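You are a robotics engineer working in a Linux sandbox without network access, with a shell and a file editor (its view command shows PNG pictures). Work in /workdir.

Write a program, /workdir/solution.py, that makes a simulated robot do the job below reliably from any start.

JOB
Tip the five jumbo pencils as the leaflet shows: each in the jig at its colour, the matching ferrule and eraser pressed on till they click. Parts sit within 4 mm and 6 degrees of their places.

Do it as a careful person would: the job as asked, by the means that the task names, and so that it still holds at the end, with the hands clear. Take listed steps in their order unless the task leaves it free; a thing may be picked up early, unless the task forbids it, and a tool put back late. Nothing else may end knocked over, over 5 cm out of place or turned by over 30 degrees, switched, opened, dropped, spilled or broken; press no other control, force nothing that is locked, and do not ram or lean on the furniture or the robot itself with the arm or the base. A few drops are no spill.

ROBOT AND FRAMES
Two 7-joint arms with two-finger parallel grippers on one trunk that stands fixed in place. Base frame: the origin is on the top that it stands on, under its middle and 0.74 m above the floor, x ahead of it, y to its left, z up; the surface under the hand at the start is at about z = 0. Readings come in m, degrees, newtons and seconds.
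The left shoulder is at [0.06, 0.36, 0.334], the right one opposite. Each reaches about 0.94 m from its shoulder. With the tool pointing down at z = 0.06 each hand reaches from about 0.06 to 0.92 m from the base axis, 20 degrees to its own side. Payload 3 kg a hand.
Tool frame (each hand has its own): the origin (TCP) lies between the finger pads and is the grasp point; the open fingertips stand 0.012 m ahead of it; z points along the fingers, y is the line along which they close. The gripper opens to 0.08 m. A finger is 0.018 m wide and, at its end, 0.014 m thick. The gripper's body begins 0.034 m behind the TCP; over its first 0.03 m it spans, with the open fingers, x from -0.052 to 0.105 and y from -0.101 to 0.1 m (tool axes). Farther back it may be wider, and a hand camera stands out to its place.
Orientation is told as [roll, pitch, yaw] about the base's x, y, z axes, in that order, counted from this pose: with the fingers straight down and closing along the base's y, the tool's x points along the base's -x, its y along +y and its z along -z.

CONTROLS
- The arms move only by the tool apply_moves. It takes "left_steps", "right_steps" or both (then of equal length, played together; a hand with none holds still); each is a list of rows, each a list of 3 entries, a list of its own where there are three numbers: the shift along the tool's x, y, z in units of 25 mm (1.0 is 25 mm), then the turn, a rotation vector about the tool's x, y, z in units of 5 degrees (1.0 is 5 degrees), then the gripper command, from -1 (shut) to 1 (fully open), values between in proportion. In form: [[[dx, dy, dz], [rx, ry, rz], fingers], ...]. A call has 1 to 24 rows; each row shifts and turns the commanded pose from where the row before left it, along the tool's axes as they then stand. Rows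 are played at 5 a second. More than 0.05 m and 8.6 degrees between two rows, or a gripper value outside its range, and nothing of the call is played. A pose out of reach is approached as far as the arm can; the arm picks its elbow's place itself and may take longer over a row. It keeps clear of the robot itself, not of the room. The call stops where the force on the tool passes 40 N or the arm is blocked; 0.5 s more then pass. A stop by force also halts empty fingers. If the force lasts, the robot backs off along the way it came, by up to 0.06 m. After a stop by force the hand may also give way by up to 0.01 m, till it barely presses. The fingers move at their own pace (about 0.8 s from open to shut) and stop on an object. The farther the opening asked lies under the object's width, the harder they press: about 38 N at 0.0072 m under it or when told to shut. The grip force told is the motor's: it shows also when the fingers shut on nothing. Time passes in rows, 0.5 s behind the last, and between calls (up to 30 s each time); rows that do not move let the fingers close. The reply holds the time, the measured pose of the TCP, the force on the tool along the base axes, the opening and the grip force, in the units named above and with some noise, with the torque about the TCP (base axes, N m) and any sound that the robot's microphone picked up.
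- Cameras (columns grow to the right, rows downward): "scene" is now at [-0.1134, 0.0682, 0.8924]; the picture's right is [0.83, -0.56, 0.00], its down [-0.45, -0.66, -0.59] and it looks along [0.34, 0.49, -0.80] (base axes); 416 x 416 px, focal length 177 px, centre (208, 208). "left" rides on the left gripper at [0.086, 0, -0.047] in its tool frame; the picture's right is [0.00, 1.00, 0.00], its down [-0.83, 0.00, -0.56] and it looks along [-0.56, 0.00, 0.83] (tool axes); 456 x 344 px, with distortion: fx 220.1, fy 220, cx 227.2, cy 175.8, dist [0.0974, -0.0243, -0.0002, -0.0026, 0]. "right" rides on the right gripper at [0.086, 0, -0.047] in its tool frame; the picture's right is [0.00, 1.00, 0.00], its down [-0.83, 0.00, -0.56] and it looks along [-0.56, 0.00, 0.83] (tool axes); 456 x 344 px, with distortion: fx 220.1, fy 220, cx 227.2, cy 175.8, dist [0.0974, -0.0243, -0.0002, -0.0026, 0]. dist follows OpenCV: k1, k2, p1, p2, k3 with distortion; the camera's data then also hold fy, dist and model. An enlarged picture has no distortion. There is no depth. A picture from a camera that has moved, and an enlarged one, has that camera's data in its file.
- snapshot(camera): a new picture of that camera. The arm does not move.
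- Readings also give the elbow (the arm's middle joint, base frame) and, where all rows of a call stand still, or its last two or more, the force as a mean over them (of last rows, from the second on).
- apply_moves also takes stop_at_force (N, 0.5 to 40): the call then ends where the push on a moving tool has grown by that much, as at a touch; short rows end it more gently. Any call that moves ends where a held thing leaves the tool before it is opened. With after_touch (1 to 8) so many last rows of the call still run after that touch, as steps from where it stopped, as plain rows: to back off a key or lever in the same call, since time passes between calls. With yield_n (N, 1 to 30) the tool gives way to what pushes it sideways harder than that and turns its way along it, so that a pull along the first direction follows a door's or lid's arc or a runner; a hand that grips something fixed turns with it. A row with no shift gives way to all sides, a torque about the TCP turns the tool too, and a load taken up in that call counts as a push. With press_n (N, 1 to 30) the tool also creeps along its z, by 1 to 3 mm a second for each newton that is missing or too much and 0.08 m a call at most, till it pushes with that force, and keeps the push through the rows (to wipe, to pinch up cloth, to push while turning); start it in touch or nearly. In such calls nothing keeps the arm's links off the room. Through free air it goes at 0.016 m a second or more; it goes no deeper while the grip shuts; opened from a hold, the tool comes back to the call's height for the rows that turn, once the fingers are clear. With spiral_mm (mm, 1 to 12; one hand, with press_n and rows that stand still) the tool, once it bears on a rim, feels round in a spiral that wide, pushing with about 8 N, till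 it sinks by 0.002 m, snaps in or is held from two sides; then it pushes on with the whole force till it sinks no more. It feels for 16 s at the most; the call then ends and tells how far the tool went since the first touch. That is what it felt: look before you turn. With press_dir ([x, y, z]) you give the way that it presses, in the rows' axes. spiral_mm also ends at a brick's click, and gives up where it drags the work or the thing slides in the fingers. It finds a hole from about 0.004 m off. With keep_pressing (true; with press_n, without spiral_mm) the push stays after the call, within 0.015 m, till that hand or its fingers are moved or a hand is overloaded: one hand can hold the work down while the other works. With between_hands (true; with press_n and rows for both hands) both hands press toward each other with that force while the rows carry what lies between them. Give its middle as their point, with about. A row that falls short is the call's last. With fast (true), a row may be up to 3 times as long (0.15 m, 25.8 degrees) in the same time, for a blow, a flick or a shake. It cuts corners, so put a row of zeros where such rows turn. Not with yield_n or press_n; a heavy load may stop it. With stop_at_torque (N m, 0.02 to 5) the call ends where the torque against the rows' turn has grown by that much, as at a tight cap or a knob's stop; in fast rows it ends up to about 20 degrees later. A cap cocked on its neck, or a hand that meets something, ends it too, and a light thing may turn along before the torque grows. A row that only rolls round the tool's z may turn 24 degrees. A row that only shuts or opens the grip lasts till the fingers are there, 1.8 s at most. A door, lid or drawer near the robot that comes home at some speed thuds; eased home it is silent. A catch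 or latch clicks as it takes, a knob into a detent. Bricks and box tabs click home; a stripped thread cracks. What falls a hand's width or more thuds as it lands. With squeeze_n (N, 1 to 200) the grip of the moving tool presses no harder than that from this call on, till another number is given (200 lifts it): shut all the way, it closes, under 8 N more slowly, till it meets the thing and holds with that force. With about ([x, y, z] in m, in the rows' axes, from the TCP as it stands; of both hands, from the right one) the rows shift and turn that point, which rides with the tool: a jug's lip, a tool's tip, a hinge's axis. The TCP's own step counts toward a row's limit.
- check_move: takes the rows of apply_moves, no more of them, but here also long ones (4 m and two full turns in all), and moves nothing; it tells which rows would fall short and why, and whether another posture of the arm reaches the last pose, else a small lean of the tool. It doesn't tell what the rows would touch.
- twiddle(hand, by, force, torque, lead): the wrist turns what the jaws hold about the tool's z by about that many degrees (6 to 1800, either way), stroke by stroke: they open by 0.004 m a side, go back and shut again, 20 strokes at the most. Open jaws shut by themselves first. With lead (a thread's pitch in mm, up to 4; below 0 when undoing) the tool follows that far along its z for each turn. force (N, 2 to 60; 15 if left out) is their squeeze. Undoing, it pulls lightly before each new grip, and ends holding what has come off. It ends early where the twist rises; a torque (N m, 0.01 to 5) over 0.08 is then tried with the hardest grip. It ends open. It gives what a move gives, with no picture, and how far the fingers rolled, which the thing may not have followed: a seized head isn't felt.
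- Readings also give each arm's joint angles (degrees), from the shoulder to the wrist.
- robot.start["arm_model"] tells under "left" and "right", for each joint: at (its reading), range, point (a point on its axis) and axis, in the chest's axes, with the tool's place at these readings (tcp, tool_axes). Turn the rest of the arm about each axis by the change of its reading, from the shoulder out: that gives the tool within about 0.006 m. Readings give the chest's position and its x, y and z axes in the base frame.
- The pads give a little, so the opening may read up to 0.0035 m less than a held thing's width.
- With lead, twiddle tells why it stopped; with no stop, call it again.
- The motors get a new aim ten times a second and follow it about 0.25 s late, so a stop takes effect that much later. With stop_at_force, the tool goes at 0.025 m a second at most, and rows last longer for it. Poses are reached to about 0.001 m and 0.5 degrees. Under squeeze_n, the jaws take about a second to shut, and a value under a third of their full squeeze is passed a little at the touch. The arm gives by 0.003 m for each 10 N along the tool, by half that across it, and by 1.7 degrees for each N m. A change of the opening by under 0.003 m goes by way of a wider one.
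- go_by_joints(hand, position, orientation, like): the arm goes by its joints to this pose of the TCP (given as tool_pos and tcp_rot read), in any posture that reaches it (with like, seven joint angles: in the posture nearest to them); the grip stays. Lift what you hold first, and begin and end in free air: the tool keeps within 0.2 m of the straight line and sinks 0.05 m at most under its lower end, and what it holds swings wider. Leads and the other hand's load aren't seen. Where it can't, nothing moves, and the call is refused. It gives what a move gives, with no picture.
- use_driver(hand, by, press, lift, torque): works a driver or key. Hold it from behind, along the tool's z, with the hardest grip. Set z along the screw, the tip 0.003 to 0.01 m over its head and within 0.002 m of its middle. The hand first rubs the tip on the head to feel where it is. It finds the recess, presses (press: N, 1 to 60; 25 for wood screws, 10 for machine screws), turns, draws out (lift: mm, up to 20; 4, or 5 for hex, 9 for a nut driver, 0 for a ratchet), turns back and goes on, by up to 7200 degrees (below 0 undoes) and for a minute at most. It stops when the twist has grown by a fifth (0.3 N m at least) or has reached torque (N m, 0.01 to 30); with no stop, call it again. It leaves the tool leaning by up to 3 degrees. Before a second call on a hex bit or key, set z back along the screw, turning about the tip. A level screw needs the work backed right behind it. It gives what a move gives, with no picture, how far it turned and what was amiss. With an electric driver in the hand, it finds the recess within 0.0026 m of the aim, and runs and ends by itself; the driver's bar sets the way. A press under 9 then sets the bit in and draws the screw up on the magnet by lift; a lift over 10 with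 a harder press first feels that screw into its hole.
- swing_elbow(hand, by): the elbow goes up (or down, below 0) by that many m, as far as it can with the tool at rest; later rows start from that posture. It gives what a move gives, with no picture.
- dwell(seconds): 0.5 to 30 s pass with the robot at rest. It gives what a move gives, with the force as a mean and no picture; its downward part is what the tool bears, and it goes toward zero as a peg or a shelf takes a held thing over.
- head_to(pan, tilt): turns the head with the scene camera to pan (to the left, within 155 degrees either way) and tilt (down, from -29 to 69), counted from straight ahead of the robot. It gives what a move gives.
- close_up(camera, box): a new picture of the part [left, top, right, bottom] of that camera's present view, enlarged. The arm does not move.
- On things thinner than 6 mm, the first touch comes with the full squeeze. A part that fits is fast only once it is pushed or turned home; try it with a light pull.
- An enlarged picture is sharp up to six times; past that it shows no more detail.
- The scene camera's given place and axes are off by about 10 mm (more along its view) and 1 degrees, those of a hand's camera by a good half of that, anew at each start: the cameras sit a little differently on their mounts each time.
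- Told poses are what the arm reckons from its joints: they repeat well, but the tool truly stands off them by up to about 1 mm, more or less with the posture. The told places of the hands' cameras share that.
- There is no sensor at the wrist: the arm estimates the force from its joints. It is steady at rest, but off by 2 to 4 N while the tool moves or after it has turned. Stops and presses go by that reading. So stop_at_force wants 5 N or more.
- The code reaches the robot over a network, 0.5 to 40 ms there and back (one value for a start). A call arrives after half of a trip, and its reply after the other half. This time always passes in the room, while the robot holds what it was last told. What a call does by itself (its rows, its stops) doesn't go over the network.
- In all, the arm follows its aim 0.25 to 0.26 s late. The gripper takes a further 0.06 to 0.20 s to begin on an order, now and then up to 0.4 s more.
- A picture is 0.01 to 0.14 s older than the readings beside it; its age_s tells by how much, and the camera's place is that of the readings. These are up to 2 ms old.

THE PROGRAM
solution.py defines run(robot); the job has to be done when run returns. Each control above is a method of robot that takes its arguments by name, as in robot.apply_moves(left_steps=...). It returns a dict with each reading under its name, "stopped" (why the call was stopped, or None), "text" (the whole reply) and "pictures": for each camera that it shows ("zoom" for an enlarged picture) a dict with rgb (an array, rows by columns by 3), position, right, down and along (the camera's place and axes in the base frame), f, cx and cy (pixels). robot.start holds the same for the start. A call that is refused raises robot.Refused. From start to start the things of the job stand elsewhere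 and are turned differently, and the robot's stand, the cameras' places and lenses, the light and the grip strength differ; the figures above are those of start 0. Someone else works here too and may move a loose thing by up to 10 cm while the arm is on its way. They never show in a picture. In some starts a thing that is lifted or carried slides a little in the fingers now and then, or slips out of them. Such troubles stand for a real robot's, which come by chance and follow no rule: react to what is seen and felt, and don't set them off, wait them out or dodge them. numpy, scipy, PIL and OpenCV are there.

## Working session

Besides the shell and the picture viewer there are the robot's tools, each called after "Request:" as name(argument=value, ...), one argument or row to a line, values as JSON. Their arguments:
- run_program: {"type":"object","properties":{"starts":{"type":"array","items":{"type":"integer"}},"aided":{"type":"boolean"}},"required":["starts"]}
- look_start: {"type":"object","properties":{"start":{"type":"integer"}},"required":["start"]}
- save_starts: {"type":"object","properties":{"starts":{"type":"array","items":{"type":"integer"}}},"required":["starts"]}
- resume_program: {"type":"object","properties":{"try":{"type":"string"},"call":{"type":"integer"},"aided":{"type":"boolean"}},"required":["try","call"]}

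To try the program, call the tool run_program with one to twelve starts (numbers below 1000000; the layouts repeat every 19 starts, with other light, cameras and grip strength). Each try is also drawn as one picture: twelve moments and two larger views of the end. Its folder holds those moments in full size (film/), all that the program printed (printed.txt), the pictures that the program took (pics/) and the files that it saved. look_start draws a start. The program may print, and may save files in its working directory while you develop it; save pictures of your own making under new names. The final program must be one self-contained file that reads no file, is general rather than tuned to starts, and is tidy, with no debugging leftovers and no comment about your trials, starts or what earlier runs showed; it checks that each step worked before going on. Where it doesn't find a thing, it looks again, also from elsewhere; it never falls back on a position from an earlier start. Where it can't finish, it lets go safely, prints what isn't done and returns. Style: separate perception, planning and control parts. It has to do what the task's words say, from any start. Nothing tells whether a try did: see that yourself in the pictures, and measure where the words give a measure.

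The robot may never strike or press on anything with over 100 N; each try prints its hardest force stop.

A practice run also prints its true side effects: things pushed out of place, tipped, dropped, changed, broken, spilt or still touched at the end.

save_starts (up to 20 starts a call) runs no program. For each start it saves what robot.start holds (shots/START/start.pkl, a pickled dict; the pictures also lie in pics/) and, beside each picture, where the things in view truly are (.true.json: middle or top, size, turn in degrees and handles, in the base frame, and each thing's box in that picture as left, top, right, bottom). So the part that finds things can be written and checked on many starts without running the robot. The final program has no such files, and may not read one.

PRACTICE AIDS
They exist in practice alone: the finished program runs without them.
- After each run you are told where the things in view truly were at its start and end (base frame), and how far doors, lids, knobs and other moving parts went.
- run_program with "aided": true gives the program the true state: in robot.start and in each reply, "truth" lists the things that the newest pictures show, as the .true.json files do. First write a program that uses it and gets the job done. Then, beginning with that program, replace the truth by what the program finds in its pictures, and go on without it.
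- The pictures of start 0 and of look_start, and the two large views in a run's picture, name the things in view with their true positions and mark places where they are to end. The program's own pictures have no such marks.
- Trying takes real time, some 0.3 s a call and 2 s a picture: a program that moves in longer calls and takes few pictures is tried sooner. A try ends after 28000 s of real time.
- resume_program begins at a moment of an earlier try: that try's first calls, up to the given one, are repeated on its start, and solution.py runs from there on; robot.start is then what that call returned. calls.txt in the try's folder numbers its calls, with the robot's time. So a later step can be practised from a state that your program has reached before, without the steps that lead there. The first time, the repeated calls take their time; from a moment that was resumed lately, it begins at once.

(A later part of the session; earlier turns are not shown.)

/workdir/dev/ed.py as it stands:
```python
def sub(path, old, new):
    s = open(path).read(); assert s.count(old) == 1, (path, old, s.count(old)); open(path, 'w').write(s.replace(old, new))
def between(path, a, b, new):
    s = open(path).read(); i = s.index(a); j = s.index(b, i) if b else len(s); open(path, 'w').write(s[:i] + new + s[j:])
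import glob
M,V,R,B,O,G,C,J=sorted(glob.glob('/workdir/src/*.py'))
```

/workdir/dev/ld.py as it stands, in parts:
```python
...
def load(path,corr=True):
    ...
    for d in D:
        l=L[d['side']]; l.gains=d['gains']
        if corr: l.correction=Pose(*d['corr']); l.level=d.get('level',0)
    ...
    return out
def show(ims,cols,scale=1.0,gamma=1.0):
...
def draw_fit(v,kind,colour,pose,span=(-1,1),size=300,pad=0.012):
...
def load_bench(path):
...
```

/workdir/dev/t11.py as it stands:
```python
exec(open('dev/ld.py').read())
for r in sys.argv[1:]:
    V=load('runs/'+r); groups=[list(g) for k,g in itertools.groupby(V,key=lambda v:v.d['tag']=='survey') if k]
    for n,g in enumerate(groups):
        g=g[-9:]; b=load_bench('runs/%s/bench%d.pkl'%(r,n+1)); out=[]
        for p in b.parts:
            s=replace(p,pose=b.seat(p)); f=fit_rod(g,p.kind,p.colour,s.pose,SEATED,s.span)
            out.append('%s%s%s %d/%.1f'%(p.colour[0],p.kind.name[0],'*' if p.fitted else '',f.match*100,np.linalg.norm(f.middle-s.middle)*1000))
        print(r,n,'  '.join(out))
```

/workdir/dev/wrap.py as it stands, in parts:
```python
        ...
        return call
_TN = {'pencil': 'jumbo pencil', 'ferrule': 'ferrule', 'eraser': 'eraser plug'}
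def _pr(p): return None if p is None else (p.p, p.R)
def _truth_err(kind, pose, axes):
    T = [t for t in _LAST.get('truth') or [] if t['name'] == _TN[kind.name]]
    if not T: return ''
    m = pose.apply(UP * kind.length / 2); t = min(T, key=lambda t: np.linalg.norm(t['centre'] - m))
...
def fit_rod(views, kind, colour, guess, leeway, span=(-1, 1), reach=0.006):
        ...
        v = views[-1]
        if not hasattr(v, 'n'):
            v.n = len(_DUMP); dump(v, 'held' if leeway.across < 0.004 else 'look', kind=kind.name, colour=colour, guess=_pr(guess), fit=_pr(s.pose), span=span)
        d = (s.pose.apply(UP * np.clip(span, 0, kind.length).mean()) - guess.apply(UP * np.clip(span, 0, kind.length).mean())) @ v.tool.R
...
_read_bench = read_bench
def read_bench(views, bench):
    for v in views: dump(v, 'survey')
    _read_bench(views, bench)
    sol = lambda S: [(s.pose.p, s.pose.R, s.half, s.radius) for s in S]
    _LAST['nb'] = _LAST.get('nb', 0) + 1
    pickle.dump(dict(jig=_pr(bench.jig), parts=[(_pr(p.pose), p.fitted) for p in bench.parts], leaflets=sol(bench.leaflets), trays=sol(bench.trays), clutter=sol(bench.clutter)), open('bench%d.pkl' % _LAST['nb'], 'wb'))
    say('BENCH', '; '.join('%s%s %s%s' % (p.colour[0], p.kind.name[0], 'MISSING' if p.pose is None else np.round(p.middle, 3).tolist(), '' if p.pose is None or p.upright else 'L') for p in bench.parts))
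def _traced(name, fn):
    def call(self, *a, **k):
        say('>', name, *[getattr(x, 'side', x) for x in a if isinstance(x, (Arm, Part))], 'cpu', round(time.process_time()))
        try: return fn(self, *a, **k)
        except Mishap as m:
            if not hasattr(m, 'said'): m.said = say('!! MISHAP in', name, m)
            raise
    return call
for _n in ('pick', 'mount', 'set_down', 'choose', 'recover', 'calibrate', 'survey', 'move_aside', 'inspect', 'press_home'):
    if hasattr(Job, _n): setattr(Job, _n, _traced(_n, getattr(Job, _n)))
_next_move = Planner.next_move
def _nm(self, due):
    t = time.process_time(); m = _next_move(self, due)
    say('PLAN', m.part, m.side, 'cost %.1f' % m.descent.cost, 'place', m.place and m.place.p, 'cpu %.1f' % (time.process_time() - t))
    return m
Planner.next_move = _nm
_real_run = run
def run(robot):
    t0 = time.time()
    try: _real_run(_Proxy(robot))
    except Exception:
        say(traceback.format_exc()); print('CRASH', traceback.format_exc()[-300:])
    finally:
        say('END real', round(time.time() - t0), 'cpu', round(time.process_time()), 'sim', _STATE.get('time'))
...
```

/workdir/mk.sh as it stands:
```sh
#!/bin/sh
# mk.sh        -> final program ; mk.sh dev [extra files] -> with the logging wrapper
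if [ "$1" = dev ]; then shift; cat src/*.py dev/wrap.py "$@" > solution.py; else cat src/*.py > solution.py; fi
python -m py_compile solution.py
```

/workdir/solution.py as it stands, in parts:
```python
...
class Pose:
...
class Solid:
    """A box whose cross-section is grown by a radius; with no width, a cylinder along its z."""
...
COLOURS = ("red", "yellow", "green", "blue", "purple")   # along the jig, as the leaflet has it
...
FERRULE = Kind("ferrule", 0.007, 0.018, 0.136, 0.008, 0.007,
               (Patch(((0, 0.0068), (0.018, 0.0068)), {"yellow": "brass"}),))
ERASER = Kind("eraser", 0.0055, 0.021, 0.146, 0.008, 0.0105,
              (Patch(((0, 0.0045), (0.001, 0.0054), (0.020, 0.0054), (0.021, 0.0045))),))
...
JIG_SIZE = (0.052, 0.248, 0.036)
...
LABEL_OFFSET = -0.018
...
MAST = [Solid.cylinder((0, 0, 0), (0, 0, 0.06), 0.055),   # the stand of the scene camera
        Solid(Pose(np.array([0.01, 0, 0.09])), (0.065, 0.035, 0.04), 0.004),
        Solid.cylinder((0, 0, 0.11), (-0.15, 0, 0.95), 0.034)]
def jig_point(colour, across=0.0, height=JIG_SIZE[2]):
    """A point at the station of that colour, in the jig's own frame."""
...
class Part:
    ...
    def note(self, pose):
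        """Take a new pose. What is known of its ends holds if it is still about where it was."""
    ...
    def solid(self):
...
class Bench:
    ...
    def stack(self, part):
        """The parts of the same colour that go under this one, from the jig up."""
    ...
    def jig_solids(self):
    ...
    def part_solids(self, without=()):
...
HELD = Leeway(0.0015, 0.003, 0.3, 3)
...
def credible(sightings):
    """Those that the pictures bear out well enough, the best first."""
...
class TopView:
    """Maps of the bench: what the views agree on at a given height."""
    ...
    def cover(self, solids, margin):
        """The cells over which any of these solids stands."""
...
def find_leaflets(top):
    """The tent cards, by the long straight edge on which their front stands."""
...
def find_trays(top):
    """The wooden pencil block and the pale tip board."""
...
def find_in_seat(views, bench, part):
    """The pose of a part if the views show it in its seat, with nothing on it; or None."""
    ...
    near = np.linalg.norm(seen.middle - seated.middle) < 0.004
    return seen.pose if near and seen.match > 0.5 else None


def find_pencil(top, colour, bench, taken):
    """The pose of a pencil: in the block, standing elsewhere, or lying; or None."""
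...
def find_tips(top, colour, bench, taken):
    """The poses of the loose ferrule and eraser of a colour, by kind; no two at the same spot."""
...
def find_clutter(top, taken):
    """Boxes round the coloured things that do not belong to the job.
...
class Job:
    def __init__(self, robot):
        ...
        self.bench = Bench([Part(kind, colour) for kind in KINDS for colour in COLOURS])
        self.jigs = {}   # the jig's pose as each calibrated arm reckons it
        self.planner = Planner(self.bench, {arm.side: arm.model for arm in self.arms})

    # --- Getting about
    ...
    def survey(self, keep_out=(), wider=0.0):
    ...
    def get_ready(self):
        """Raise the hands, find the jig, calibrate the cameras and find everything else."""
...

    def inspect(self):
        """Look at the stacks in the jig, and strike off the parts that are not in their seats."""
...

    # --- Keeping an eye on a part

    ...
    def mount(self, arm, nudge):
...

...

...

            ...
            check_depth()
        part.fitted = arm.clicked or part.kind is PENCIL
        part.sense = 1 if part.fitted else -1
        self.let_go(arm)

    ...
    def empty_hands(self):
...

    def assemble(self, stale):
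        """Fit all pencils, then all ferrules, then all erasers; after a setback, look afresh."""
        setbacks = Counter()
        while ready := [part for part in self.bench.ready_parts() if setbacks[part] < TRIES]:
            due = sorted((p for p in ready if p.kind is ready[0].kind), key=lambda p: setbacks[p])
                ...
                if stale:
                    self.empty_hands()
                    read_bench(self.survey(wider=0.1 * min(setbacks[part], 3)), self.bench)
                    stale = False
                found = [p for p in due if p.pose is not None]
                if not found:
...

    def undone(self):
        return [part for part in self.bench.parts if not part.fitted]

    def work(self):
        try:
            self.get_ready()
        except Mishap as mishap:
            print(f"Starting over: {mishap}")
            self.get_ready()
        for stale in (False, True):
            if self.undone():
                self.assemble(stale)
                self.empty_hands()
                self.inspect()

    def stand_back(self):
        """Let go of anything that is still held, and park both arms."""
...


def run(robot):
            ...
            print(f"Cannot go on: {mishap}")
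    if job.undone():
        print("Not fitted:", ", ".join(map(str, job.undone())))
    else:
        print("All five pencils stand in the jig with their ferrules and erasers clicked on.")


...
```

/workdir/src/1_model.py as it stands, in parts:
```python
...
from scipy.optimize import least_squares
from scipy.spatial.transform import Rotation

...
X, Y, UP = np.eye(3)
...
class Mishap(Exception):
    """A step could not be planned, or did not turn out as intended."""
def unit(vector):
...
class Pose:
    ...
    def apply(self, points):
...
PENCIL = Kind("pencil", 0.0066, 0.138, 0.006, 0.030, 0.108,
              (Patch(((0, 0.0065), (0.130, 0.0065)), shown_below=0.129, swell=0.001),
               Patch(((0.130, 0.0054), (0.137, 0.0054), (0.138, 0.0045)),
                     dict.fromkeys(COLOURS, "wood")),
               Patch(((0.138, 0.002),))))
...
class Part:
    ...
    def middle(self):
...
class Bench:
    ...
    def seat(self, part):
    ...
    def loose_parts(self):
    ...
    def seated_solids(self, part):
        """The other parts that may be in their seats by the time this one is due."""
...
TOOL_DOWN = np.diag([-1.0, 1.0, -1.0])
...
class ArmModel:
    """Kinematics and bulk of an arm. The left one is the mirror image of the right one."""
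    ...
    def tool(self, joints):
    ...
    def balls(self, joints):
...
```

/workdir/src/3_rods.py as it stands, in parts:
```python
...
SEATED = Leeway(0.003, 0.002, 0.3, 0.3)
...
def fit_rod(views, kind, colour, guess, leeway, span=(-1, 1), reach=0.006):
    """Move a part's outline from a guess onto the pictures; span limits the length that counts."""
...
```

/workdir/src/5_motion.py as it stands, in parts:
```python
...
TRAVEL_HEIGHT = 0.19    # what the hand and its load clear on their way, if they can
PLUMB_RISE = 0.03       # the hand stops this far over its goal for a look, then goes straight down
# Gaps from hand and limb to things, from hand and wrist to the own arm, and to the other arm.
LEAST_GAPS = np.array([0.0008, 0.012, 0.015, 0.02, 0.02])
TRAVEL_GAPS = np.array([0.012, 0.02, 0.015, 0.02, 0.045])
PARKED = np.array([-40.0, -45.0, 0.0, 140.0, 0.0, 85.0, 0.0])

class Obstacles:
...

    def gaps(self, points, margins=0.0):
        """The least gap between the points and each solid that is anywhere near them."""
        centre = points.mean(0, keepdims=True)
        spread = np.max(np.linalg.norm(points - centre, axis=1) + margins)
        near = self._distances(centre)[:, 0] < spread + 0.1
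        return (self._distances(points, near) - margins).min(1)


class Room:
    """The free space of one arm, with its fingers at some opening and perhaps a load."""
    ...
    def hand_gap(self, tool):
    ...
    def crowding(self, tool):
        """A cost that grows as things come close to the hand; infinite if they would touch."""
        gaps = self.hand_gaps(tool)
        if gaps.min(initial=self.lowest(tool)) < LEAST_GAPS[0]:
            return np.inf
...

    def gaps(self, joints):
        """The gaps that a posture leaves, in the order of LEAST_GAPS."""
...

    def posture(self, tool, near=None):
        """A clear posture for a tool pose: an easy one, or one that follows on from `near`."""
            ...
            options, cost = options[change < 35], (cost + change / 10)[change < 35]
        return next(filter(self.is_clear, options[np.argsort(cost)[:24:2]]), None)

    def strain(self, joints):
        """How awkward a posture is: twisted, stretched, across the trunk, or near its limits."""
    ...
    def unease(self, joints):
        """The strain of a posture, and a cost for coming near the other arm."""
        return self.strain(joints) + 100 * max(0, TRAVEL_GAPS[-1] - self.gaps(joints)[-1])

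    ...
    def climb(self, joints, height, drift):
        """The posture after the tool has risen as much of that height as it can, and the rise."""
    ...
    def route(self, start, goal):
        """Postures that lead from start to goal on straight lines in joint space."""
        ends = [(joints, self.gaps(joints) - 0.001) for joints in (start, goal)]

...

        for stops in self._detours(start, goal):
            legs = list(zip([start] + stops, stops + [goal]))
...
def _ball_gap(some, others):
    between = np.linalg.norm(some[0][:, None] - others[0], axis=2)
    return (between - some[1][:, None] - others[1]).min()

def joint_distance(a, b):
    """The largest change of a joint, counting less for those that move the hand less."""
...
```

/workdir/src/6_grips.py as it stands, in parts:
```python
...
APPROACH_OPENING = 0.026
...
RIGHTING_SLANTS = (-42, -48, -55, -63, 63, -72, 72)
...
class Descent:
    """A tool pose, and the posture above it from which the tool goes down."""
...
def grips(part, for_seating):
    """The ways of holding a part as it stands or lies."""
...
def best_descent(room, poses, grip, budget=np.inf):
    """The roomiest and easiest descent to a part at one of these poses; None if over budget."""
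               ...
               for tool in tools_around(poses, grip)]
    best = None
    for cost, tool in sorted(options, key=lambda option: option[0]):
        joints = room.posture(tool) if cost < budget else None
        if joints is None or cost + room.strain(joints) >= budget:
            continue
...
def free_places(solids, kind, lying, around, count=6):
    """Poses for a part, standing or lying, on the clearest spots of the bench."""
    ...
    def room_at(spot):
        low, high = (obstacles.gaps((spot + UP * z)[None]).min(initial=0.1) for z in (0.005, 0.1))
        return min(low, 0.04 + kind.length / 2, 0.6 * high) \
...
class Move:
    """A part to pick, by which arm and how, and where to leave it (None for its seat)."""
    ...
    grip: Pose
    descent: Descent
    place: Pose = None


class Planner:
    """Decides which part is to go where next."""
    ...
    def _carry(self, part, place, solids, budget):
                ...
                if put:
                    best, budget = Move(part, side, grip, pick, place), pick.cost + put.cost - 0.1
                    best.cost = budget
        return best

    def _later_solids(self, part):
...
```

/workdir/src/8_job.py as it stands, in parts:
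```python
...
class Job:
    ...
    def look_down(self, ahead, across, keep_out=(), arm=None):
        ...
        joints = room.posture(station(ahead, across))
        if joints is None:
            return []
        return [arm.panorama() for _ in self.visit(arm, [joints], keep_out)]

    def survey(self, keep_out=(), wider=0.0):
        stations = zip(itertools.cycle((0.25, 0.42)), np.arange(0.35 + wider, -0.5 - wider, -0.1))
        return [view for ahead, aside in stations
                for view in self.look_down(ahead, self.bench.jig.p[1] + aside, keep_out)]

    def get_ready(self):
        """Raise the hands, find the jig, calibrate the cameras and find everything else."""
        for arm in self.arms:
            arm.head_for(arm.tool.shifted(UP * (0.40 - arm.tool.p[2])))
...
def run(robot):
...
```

```bash
cd /workdir && kill -- -$(cat /tmp/bash_jobs.1000/335f758ebe10/pid); cat > dev/t12.py <<'EOF'
exec(open('dev/ld.py').read())
st=pickle.load(open(glob.glob('shots/*/start.pkl')[0],'rb'))
M={s:ArmModel(st['arm_model'][s],st['chest position']) for s in('left','right')}
def yp(t):
    e=Rotation.from_matrix(t.R@TOOL_DOWN).as_euler('xyz',degrees=True); return '%d/%d'%(round(e[2]),round(e[1]))
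b=load_bench(sys.argv[1]); P=Planner(b,M)
for p in b.parts:
    if not p.upright:
        S=P._later_solids(p)
        for side in M:
            room=P.room(side,S)
            for sl,g in zip(RIGHTING_SLANTS,grips(p,True)):
                t=time.time(); o=[]
                for poses in (p.poses[:1],p.poses[1:],[b.seat(p)]):
                    d=best_descent(room,poses,g)
                    o.append('-' if d is None else '%s %.1f (cr %.1f st %.1f un %.1f/%.1f)'%(yp(d.tool),d.cost,room.crowding(d.tool),room.strain(room.posture(d.tool)),room.unease(room.posture(d.tool)),room.unease(d.hover)))
                print(p,side,sl,' | '.join(o),'%.2fs'%(time.time()-t))
EOF
timeout 300 python dev/t12.py runs/016_start38/bench1.pkl;  timeout 300 python dev/t12.py runs/016_start51/bench1.pkl
```

```text
purple ferrule left -42 - | - | 170/-42 2.9 (cr 1.9 st 0.1 un 0.1/0.0) 0.29s
purple ferrule left -48 - | - | 150/-48 3.3 (cr 1.7 st 0.5 un 0.5/0.5) 0.28s
purple ferrule left -55 - | -93/35 7.2 (cr 6.3 st 0.2 un 0.2/0.3) | 150/-55 3.4 (cr 1.6 st 0.2 un 0.2/0.3) 0.39s
purple ferrule left -63 - | -93/27 5.6 (cr 4.6 st 0.2 un 0.2/0.1) | 120/-63 4.3 (cr 1.3 st 0.7 un 0.7/1.1) 0.62s
purple ferrule left 63 - | 87/-27 8.0 (cr 3.7 st 0.4 un 0.4/3.1) | -60/63 4.2 (cr 1.3 st 0.2 un 0.2/0.9) 0.52s
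purple ferrule left -72 - | -93/18 5.4 (cr 4.7 st 0.4 un 0.4/0.6) | 140/-72 4.2 (cr 1.3 st 0.2 un 0.2/0.4) 0.52s
purple ferrule left 72 - | 87/-18 7.1 (cr 3.9 st 0.6 un 0.6/3.0) | -50/72 3.9 (cr 1.2 st 0.1 un 0.1/0.1) 0.41s
purple ferrule right -42 - | - | 110/-42 2.5 (cr 1.2 st 0.4 un 0.4/0.3) 0.31s
purple ferrule right -48 - | - | 100/-48 2.8 (cr 1.2 st 0.4 un 0.4/0.4) 0.27s
purple ferrule right -55 87/35 5.5 (cr 3.7 st 1.2 un 1.2/1.2) | -93/35 8.8 (cr 6.3 st 2.0 un 2.0/0.8) | 100/-55 3.3 (cr 1.2 st 0.5 un 0.5/0.6) 0.40s
purple ferrule right -63 87/27 3.4 (cr 2.3 st 0.5 un 0.5/0.8) | -93/27 10.3 (cr 4.6 st 0.6 un 0.6/5.4) | 100/-63 4.1 (cr 1.3 st 0.8 un 0.8/0.8) 0.62s
purple ferrule right 63 - | - | -60/63 4.1 (cr 1.3 st 0.9 un 0.9/0.9) 0.51s
purple ferrule right -72 - | -93/18 6.0 (cr 4.7 st 0.2 un 0.2/0.8) | 120/-72 4.8 (cr 1.2 st 1.1 un 1.1/1.1) 0.53s
purple ferrule right 72 - | 87/-18 4.3 (cr 3.9 st 0.2 un 0.2/0.2) | -60/72 4.8 (cr 1.2 st 1.1 un 1.1/1.1) 0.55s
green ferrule left -42 - | - | 120/-42 3.0 (cr 2.0 st 0.1 un 0.1/0.1) 0.16s
green ferrule left -48 - | - | 120/-48 3.9 (cr 2.7 st 0.0 un 0.0/0.1) 0.17s
green ferrule left -55 - | - | 10/-55 7.0 (cr 2.8 st 2.6 un 2.6/2.3) 0.31s
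green ferrule left -63 - | - | 10/-63 8.2 (cr 2.9 st 3.3 un 3.3/2.7) 0.41s
green ferrule left 63 - | - | 180/63 7.3 (cr 2.7 st 2.7 un 2.7/2.5) 0.13s
green ferrule left -72 - | - | -10/-72 10.0 (cr 2.8 st 3.9 un 3.9/4.6) 0.22s
green ferrule left 72 - | - | 170/72 9.0 (cr 2.8 st 3.6 un 3.6/2.9) 0.25s
green ferrule right -42 - | - | -120/-42 3.0 (cr 2.0 st 0.1 un 0.1/0.0) 0.12s
green ferrule right -48 - | - | -120/-48 4.0 (cr 2.8 st 0.1 un 0.1/0.1) 0.27s
green ferrule right -55 - | - | 20/-55 9.8 (cr 4.8 st 3.6 un 3.6/3.1) 0.45s
green ferrule right -63 - | - | 10/-63 8.0 (cr 2.9 st 3.1 un 3.1/2.8) 0.24s
green ferrule right 63 - | - | -170/63 7.2 (cr 2.9 st 2.0 un 2.0/2.3) 0.18s
green ferrule right -72 - | - | - 0.18s
green ferrule right 72 - | - | 170/72 8.2 (cr 2.8 st 1.5 un 1.5/2.9) 0.21s
```

```bash
cd /workdir && python - <<'EOF'
exec(open('dev/ed.py').read())
between(G,'class Planner:',None,'''def easy_cost(part):
    """Where seating a part costs more than this, other moves that may ease it come first."""
    return 7.0 if part.upright else 10.0


class Planner:
    """Decides which part is to go where next."""

    def __init__(self, bench, models):
        self.bench = bench
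        self.models = models
        self.shunned = []   # the tool poses of attempts that have not succeeded
        self._shifts = Counter()
        self._foreseen = set()

    def room(self, side, solids, opening=APPROACH_OPENING, load=None):
        """An arm's room while the other one is parked."""
        other = next(model for name, model in self.models.items() if name != side)
        return Room(self.models[side], solids, other.balls(PARKED), opening, load, self.shunned)

    def next_move(self, due):
        """A move that seats one of the parts that are due, or that makes way for that."""
        move = next(filter(None, self._moves(due)), None)
        if move is None:
            raise Mishap(f"there is no way to grip the {due[0]}")
        self._shifts[move.part] += move.place is not None
        return move

    def places(self, part, lying):
        solids = self.bench.solids([part]) + self.bench.seated_solids(part)
        return free_places(solids, part.kind, lying, self.bench.jig.p)

    def _moves(self, due):
        """Moves in their order of preference, with None for those that are not possible."""
        yield from (self._aside(part, np.inf) for part in due if part.inverted)
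        due = [part for part in due if not part.inverted]
        tips = [p for p in self.bench.loose_parts() if p.kind is not PENCIL]
        if any(part.kind is PENCIL for part in due):
            yield from (self._aside(tip, easy_cost(tip)) for tip in tips if self._gets_cornered(tip))
        neighbours = sorted((np.linalg.norm(tip.middle - part.middle), index)
                            for index, tip in enumerate(tips) for part in due if tip not in due)
        for share in (1, 1.5, np.inf):
            for part in due:
                yield self._carry(part, None, self.bench.solids([part]), share * easy_cost(part))
            for part in due + [tips[index] for distance, index in neighbours if distance < 0.05]:
                yield self._aside(part, share * easy_cost(part) - 2)

    def _rooms(self, part, solids):
        sides = sorted(self.models, key=lambda side: -self.models[side].side * part.middle[1])
        return [self.room(side, solids) for side in sides], sides

    def _carry(self, part, place, solids, budget):
        goal, best = place or self.bench.seat(part), None
        for room, side in zip(*self._rooms(part, solids)):
            for grip in grips(part, place is None):
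                pick = best_descent(room, part.poses, grip, budget)
                put = pick and best_descent(room, [goal], grip, budget - pick.cost)
                if put:
                    best, budget = Move(part, side, grip, pick, place), pick.cost + put.cost - 0.1
                    best.cost = budget
        return best

    def _later_solids(self, part):
        """What may stand around a part by the time it is due."""
        gone = [p for p in self.bench.parts if p.fitted or p.kind.seat < part.kind.seat]
        return self.bench.solids([part, *gone]) + self.bench.seated_solids(part)

    def _gets_cornered(self, tip):
        """Whether a tip will be hard to get at once the pencils stand in the jig; asked once."""
        if tip in self._foreseen:
            return False
        self._foreseen.add(tip)
        return self._carry(tip, None, self._later_solids(tip), easy_cost(tip)) is None

    def _handy_places(self, part):
        """Free places from which a part can be seated, the easier ones first."""
        there = [replace(part, pose=place)
                 for place in self.places(part, part.inverted or not part.upright)]
        ways = [(room, grip, put.cost) for room in self._rooms(part, self._later_solids(part))[0]
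                for sample in there[:1] for grip in grips(sample, True)
                if (put := best_descent(room, [self.bench.seat(part)], grip))]
        least = min((cost for _, _, cost in ways), default=0)
        for budget in least + np.array([2.5, 4, 7]):
            for moved in list(there):
                if any(best_descent(room, moved.poses, grip, budget - cost)
                       for room, grip, cost in ways):
                    there.remove(moved)
                    yield moved.pose

    def _aside(self, part, budget):
        """A move to a free place from which the part is easy to seat."""
        solids = self.bench.solids([part])
        if self._shifts[part] >= (1 if np.isfinite(budget) else 5) or not any(
                best_descent(room, part.poses, grip, budget)
                for room in self._rooms(part, solids)[0] for grip in grips(part, False)):
            return None
        best = None
        for place in itertools.islice(self._handy_places(part), 20):
            best = self._carry(part, place, solids, min(budget, 10) if best else budget) or best
            if best and best.cost < 10:
                break
        return best
''')
EOF
python - <<'EOF'
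exec(open('/workdir/dev/ed.py').read())
# a Move carries its cost
sub(G,'''    descent: Descent
    place: Pose = None
''','''    descent: Descent
    place: Pose
    cost: float
''')
sub(G,'''                    best, budget = Move(part, side, grip, pick, place), pick.cost + put.cost - 0.1
                    best.cost = budget
''','''                    best = Move(part, side, grip, pick, place, pick.cost + put.cost)
                    budget = best.cost - 0.1
''')
sub(G,'''        sides = sorted(self.models, key=lambda side: -self.models[side].side * part.middle[1])
        return [self.room(side, solids) for side in sides], sides
''','''        """Each arm's room, the arm on the part's side first."""
        sides = sorted(self.models, key=lambda side: -self.models[side].side * part.middle[1])
        return {side: self.room(side, solids) for side in sides}
''')
sub(G,'for room, side in zip(*self._rooms(part, solids)):','for side, room in self._rooms(part, solids).items():')
sub(G,'''        ways = [(room, grip, put.cost) for room in self._rooms(part, self._later_solids(part))[0]
                for sample in there[:1] for grip in grips(sample, True)
''','''        ways = [(room, grip, put.cost)
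                for room in self._rooms(part, self._later_solids(part)).values()
                for sample in there[:1] for grip in grips(sample, True)
''')
sub(G,'for room in self._rooms(part, solids)[0] for grip','for room in self._rooms(part, solids).values() for grip')
between(G,'''        best = None
        for place in itertools.islice''',None,'''        moves = (self._carry(part, place, solids, budget)
                 for place in itertools.islice(self._handy_places(part), 20))
        return min(itertools.islice(filter(None, moves), 5), key=lambda m: m.cost, default=None)
''')
EOF
cd /workdir; (timeout 500 python dev/t8.py runs/016_start{38,39,40}/bench1.pkl > /tmp/a.txt &  timeout 500 python dev/t8.py runs/016_start{42,46,51}/bench1.pkl; wait; cat /tmp/a.txt)
```

```text
runs/016_start42/bench1.pkl 188s rp:R 10/12 0.9, yp:R -120/0 1.2, gp:R 0/12 0.8, bp:R -120/12 1.6, pp:R 110/-12 2.1, rf:L -150/-12 5.6, yf:R 0/12 4.5, gf:L 80/12 4.6, bf:L -150/-25 6.6, pf:L -110/0 4.9, re:L -10/-12 3.5, ye:L 90/-12 1.9, ge:L -130/-12 1.9, be:R 90/12 2.5, pe:L 100/25 5.8
runs/016_start46/bench1.pkl 184s pf:R 0/0 3.8->ASIDE[ 0.4  -0.07], rp:R -160/0 0.8, yp:R -110/12 1.3, gp:L -20/12 0.5, bp:L -10/12 2.0, pp:L 130/-12 1.2, rf:L 10/0 2.6, yf:R 0/-12 2.6, gf:R -40/25 5.3, bf:L -100/-25 3.7, pf:L 50/12 2.9, re:L 0/0 1.9, ye:L -100/-12 3.7, ge:R 70/0 4.6, be:L 120/12 3.4, pe:R 0/48 9.5
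runs/016_start38/bench1.pkl 244s ge:L 70/38 6.0->ASIDE[0.4  0.59], rp:L 10/12 1.7, yp:L 150/25 3.1, gp:L -30/25 2.7, bp:L 160/38 3.2, pp:L 30/38 2.6, rf:L 90/12 5.8, yf:L -150/-25 4.7, gf:L -60/38 6.4, bf:L -90/48 6.4, pf:R 87/35 7.0, ye:L -10/12 6.8, ge:L -140/-25 3.3, be:L -60/25 5.5, pe:R 70/25 3.4, re:L -90/48 8.4
runs/016_start39/bench1.pkl 135s ye:L -93/0 3.1->ASIDE[0.39 0.  ], rp:R 180/0 1.3, yp:R 160/-12 0.8, gp:L 20/12 0.6, bp:R -150/0 0.8, pp:R 30/0 1.0, rf:L -50/25 5.8, yf:L -80/12 1.9, gf:R -80/0 2.0, bf:L 180/0 2.3, pf:L -110/0 4.9, re:R 140/-12 2.2, ye:L 0/27 8.2, ge:L -130/-25 3.2, be:R 0/0 2.1, pe:L -110/-12 2.6
```

```bash
cd /workdir && python - <<'EOF'
exec(open('dev/ed.py').read())
sub(M,'from scipy.spatial.transform import Rotation','from scipy.spatial.distance import cdist\nfrom scipy.spatial.transform import Rotation')
sub(O,'''    between = np.linalg.norm(some[0][:, None] - others[0], axis=2)
    return (between - some[1][:, None] - others[1]).min()''','''    return (cdist(some[0], others[0]) - some[1][:, None] - others[1]).min()''')
between(O,'    def gaps(self, joints):','    def posture(','''    def arm_gaps(self, joints):
        """The gaps that a posture leaves, in the order of ARM_GAPS."""
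        centres, radii = self.model.balls(joints)
        hand = self.model.tool(joints).apply(self._points[::2]), self._margins[::2]
        trunk, wrist = self.model.TRUNK, self.model.WRIST
        limb = centres[trunk.stop:], radii[trunk.stop:]
        return np.array([
            self._obstacles.gaps(*limb).min(initial=(limb[0][:, 2] - limb[1]).min()),
            _ball_gap(hand, (centres[:wrist.start], radii[:wrist.start])),
            _ball_gap((centres[wrist], radii[wrist]), (centres[trunk], radii[trunk])),
            min(_ball_gap(hand, self._other_arm), _ball_gap(limb, self._other_arm))])

''')
sub(O,'''        return next(filter(self.is_clear, options[np.argsort(cost)[:24:2]]), None)''','''        return next((joints for joints in options[np.argsort(cost)[:24:2]]
                     if (self.arm_gaps(joints) > ARM_GAPS).all()), None)''')
between(O,'# Gaps from hand and limb','PARKED =','''HAND_GAP = 0.0008
ARM_GAPS = (0.012, 0.015, 0.02, 0.02)   # limb to things, hand to limb, wrist to trunk, arm to arm
TRAVEL_GAPS = (0.012, 0.02, 0.015, 0.02, 0.045)   # the hand's gap and the arm's, on longer ways
''')
s=open(O).read().replace('LEAST_GAPS[0]','HAND_GAP').replace('self.gaps(joints)[-1]','self.arm_gaps(joints)[-1]'); open(O,'w').write(s)
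between(O,'        ends = [(joints, self.gaps','        for stops in self._detours','''        def gaps_at(joints):
            return np.r_[self.hand_gap(self.model.tool(joints)), self.arm_gaps(joints)]

        def is_free(joints):
            wanted = [gaps + 0.0005 * joint_distance(joints, end) for end, gaps in ends]
            return self.model.tool(joints).R[2, 2] < 0.1 \\
                and (gaps_at(joints) > np.min([TRAVEL_GAPS, *wanted], axis=0)).all()

        ends = [(joints, gaps_at(joints) - 0.002) for joints in (start, goal)]
''')
sub(O,'spread + 0.1\n','spread + reach\n')
sub(O,'def gaps(self, points, margins=0.0):','def gaps(self, points, margins=0.0, reach=0.03):')
sub(O,'each solid that is anywhere near them.','each solid that may be within reach of them.')
sub(G,'''        low, high = (obstacles.gaps((spot + UP * z)[None]).min(initial=0.1) for z in (0.005, 0.1))''','''        low, high = (obstacles.gaps((spot + UP * height)[None], reach=0.1).min(initial=0.1)
                     for height in (0.005, 0.1))''')
between(G,'''        if joints is None or cost + room.strain(joints) >= budget:''','''    return best
''','''        if joints is None:
            continue
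        below = room.unease(joints)
        wanted = TRAVEL_HEIGHT + np.linalg.norm(grip.p) - tool.p[2]
        outward = unit((tool.p - room.model.shoulder) * (1, 1, 0))
        for lean in (0, 0.4, 0.8):
            if cost + lean + below < budget:
                hover, rise = room.climb(joints, wanted, lean * outward)
                whole = cost + lean + max(below, room.unease(hover)) + 20 * (wanted - rise)
                if rise >= min(0.06, wanted) and whole < budget:
                    best, budget = Descent(tool, hover, whole), whole - 0.05
''')
EOF
python -c "
import cProfile,sys,pstats
sys.argv=['x','runs/016_start39/bench1.pkl']
cProfile.run(open('dev/t8.py').read(),'/tmp/p'); pstats.Stats('/tmp/p').sort_stats('cumtime').print_stats(22)" | cut -c1-150 | grep -v '^$'
```

```text
runs/016_start39/bench1.pkl 61s ye:L -93/0 3.1->ASIDE[0.39 0.  ], rp:R 180/0 1.3, yp:R 160/-12 0.8, gp:L 20/12 0.6, bp:R -150/0 0.8, pp:R 30/0 1.0, rf
Wed Dec 23 05:48:12 2026    /tmp/p
         20589368 function calls (20541180 primitive calls) in 62.074 seconds
   Ordered by: cumulative time
   List reduced from 2611 to 22 due to restriction <22>
   ncalls  tottime  percall  cumtime  percall filename:lineno(function)
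    537/1    0.013    0.000   62.476   62.476 {built-in method builtins.exec}
 23474/97    0.015    0.000   61.796    0.637 {built-in method builtins.next}
       16    0.000    0.000   61.795    3.862 src/6_grips.py:147(next_move)
       32    0.001    0.000   61.795    1.931 src/6_grips.py:159(_moves)
     2941    0.169    0.000   60.841    0.021 src/6_grips.py:71(best_descent)
       30    0.018    0.001   52.100    1.737 src/6_grips.py:179(_carry)
    23319    0.369    0.000   35.356    0.002 src/5_motion.py:81(posture)
    95546    1.638    0.000   32.713    0.000 src/5_motion.py:28(gaps)
        7    0.000    0.000   32.238    4.605 src/6_grips.py:165(<genexpr>)
    53009    0.066    0.000   27.844    0.001 src/5_motion.py:53(hand_gaps)
   191092    7.748    0.000   26.949    0.000 src/5_motion.py:24(_distances)
     3045    0.063    0.000   23.665    0.008 src/5_motion.py:116(climb)
    29690    0.079    0.000   19.819    0.001 src/5_motion.py:59(crowding)
       57    0.000    0.000   19.615    0.344 src/6_grips.py:195(_gets_cornered)
   191092    4.528    0.000   19.202    0.000 src/1_model.py:92(rounded_box_distance)
    40705    0.388    0.000   18.765    0.000 src/5_motion.py:69(arm_gaps)
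    43893    0.122    0.000   15.382    0.000 src/5_motion.py:90(<genexpr>)
        1    0.000    0.000   12.623   12.623 src/6_grips.py:218(_aside)
55323/50564    0.018    0.000   12.603    0.000 {built-in method builtins.min}
        6    0.000    0.000   12.586    2.098 src/6_grips.py:225(<genexpr>)
   382184   12.498    0.000   12.498    0.000 src/1_model.py:97(_corner_distance)
        6    0.001    0.000    9.595    1.599 src/6_grips.py:202(_handy_places)
```

```bash
cd /workdir && rm -f pics/m.png; python -c "
exec(open('dev/ld.py').read())
ims=[]
for r,c in (('016_start51','red'),('016_start39','red'),('016_start42','yellow')):
    V=load('runs/'+r); g=[list(g) for k,g in itertools.groupby(V,key=lambda v:v.d['tag']=='survey') if k][1]; b=load_bench('runs/%s/bench2.pkl'%r)
    p=b.part(PENCIL,c); s=replace(p,pose=b.seat(p))
    for v in g[:7]:
        f=fit_rod([v],PENCIL,c,s.pose,SEATED,s.span); im=draw_fit(v,PENCIL,c,f.pose,s.span,size=220); cv2.putText(im,'%.2f'%f.match,(3,14),0,.5,(255,255,255)); ims.append(im)
show(ims,7,1,0.8)"
```

```text
(no output)
```

View /workdir/pics/m.png

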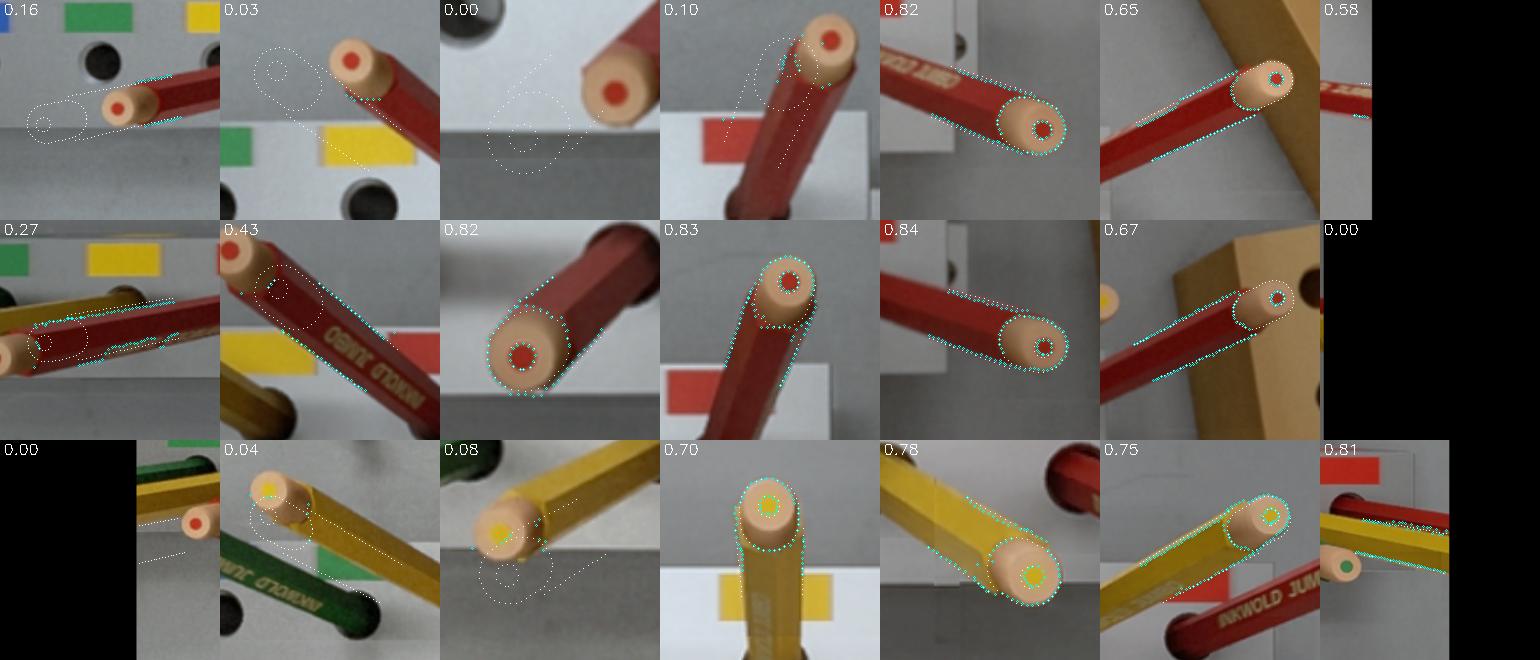

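```bash
cd /workdir && sed -i "s/l=L\[d\['side'\]\]; l.gains/l=Lens() if corr else L[d['side']]; l.gains/" dev/ld.py && python dev/t11.py 016_start38 016_start39 016_start42 016_start51 | grep -v ' 0 rp'
```

```text
016_start38 1 rp* 81/1.2  yp* 73/1.2  gp* 77/1.1  bp 0/0.0  pp 0/1.2  rf 4/5.2  yf 7/2.5  gf 2/5.4  bf 0/0.0  pf 0/0.0  re 0/0.0  ye 0/0.0  ge 0/0.0  be 0/0.0  pe 0/0.0
016_start39 1 rp* 77/1.3  yp* 73/1.2  gp* 79/1.0  bp* 81/1.6  pp* 82/1.0  rf 5/4.9  yf 5/2.8  gf 2/5.9  bf 3/4.2  pf 3/6.9  re 0/0.0  ye 0/0.0  ge 0/0.0  be 0/0.0  pe 0/0.0
016_start42 1 rp* 84/0.3  yp* 72/0.9  gp* 79/0.9  bp 0/0.3  pp 0/2.5  rf 3/5.4  yf 12/6.7  gf 3/6.3  bf 0/0.0  pf 0/0.0  re 0/0.0  ye 0/0.0  ge 0/0.0  be 0/0.0  pe 0/0.0
016_start42 2 rp* 84/0.4  yp* 73/1.1  gp* 80/0.9  bp 0/0.0  pp* 81/0.8  rf 3/6.8  yf 6/4.4  gf 3/6.4  bf 0/0.0  pf 6/7.4  re 0/0.0  ye 0/0.0  ge 0/0.0  be 0/0.0  pe 0/0.0
016_start51 1 rp* 79/1.0  yp 0/3.7  gp 0/0.9  bp 0/1.4  pp 0/2.7  rf 3/4.9  yf 0/0.0  gf 0/0.0  bf 0/0.0  pf 0/0.0  re 0/0.0  ye 0/0.0  ge 0/0.0  be 0/0.0  pe 0/0.0
016_start51 2 rp* 80/1.2  yp 0/4.0  gp* 84/1.0  bp* 82/1.0  pp* 84/1.0  rf 4/5.0  yf 0/0.0  gf 3/5.3  bf 3/5.3  pf 3/5.9  re 0/0.0  ye 0/0.0  ge 0/0.0  be 0/0.0  pe 0/0.0
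016_start51 3 rp* 77/1.1  yp* 76/1.3  gp* 86/0.9  bp* 81/0.9  pp* 83/1.2  rf 4/4.9  yf 17/6.2  gf 3/5.3  bf 4/8.6  pf 3/5.9  re 0/0.0  ye 0/0.0  ge 0/0.0  be 0/0.0  pe 0/0.0
```

```bash
cd /workdir && python - <<'EOF'
exec(open('dev/ed.py').read())
sub(B,'seen.match > 0.5 else None','credible([seen]) else None')
between(B,'def read_bench(',None,'''def read_bench(views, bench):
    """Bring all that is known of the bench up to date; gives the parts seen in their seats."""
    if len(views) < 3:
        raise Mishap("too little of the bench was seen")
    top = TopView(views)
    bench.leaflets = find_leaflets(top) or bench.leaflets
    bench.trays = find_trays(top)
    seated = {}
    for part in bench.parts:
        if pose := find_in_seat(views, bench, part):
            seated |= {under: bench.seat(under) for under in bench.stack(part)} | {part: pose}
    taken = top.cover(bench.leaflets, -0.008)
    pencils = [bench.part(PENCIL, colour) for colour in COLOURS]
    for pencil in pencils:
        pencil.fitted = pencil in seated or bench.part(FERRULE, pencil.colour).fitted
        pencil.pose = bench.seat(pencil) if pencil.fitted \\
            else find_pencil(top, pencil.colour, bench, taken)
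    labels = Solid(bench.jig @ Pose(jig_point("green", LABEL_OFFSET)), (0.006, JIG_SIZE[1] / 2, 0))
    taken |= top.cover([pencil.solid() for pencil in pencils if pencil.pose] + [labels], 0.001)
    for colour in COLOURS:
        tips = [bench.part(kind, colour) for kind in (FERRULE, ERASER)]
        found = {} if tips[-1] in seated else find_tips(top, colour, bench, taken)
        for tip in tips:
            tip.fitted &= tip in seated or tip.kind not in found
            if not tip.fitted:
                tip.note(seated.get(tip) or found.get(tip.kind))
    known = MAST + bench.jig_solids() + bench.leaflets + bench.trays + bench.part_solids()
    bench.clutter = find_clutter(top, top.cover(known, 0.008))
    return set(seated)
''')
between(J,'    def inspect(self):','    # --- Keeping an eye','''    def look_again(self, wider=0.0):
        """Empty the hands and survey the bench afresh; gives the parts seen in their seats."""
        self.empty_hands()
        return read_bench(self.survey(wider=wider), self.bench)

''')
sub(J,'''        part.fitted = arm.clicked or part.kind is PENCIL
        part.sense = 1 if part.fitted else -1
''','''        part.fitted = arm.clicked or part.kind is PENCIL
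        part.sense = 1 if part.fitted else -1
''')
sub(J,'''                    self.empty_hands()
                    read_bench(self.survey(wider=0.1 * min(setbacks[part], 3)), self.bench)
                    stale = False
''','''                    self.look_again(wider=0.1 * min(setbacks[part], 3) if part.pose is None else 0)
                    stale = False
                    continue
''')
sub(J,'''    def assemble(self, stale):''','''    def assemble(self):''')
sub(J,'''        setbacks = Counter()
''','''        setbacks, stale = Counter(), False
''')
between(J,'    def undone(self):','    def stand_back','''    def work(self):
        try:
            self.get_ready()
        except Mishap as mishap:
            print(f"Starting over: {mishap}")
            self.get_ready()
        for _ in range(2):
            if len(self.done) < len(self.bench.parts):
                self.assemble()
                self.done = {part for part in self.look_again() if part.fitted}

''')
sub(J,'''        self.jigs = {}   # the jig's pose as each calibrated arm reckons it
''','''        self.jigs = {}      # the jig's pose as each calibrated arm reckons it
        self.done = set()   # the parts that have been fitted and then seen in their seats
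''')
between(J,'    if job.undone():','    else:\n        print("All','''    undone = [str(part) for part in job.bench.parts if part not in job.done]
    if undone:
        print("Not fitted, or not seen in place:", ", ".join(undone))
''')
W='/workdir/dev/wrap.py'
sub(W,"    _read_bench(views, bench)\n","    out = _read_bench(views, bench)\n")
sub(W,"for p in bench.parts))\n","for p in bench.parts), 'seated', len(out))\n    return out\n")
sub(W,"('pick', 'mount', 'set_down', 'choose', 'recover', 'calibrate', 'survey', 'move_aside', 'inspect', 'press_home')","('pick', 'mount', 'set_down', 'look_again', 'calibrate', 'survey', 'stand_back')")
s=open(W).read().replace('leeway.across < 0.004','leeway is HELD').replace("'cost %.1f' % m.descent.cost","'cost %.1f' % m.cost").replace("'ferrule', 'eraser': 'eraser plug'}","'ferrule', 'eraser': 'eraser plug'}\n_print = print\ndef print(*a, **k):\n    _print(*a, **k)\n    if 'file' not in k: _print('PRINT', *a, file=_LOG, flush=True)"); open(W,'w').write(s)
EOF
./mk.sh dev; python -m pyflakes solution.py 2>&1 | head; awk 'length>100' src/*.py
```

```text
python3.13: No module named pyflakes
        """Which way an image rises across its edges, in x and in y, and where it was seen at all."""
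            yield from (self._aside(tip, easy_cost(tip)) for tip in tips if self._gets_cornered(tip))
        for ahead, across in itertools.product((0.3, 0.4), (0.15, -0.15, 0.45, -0.45, 0.3, 0, -0.3)):
```

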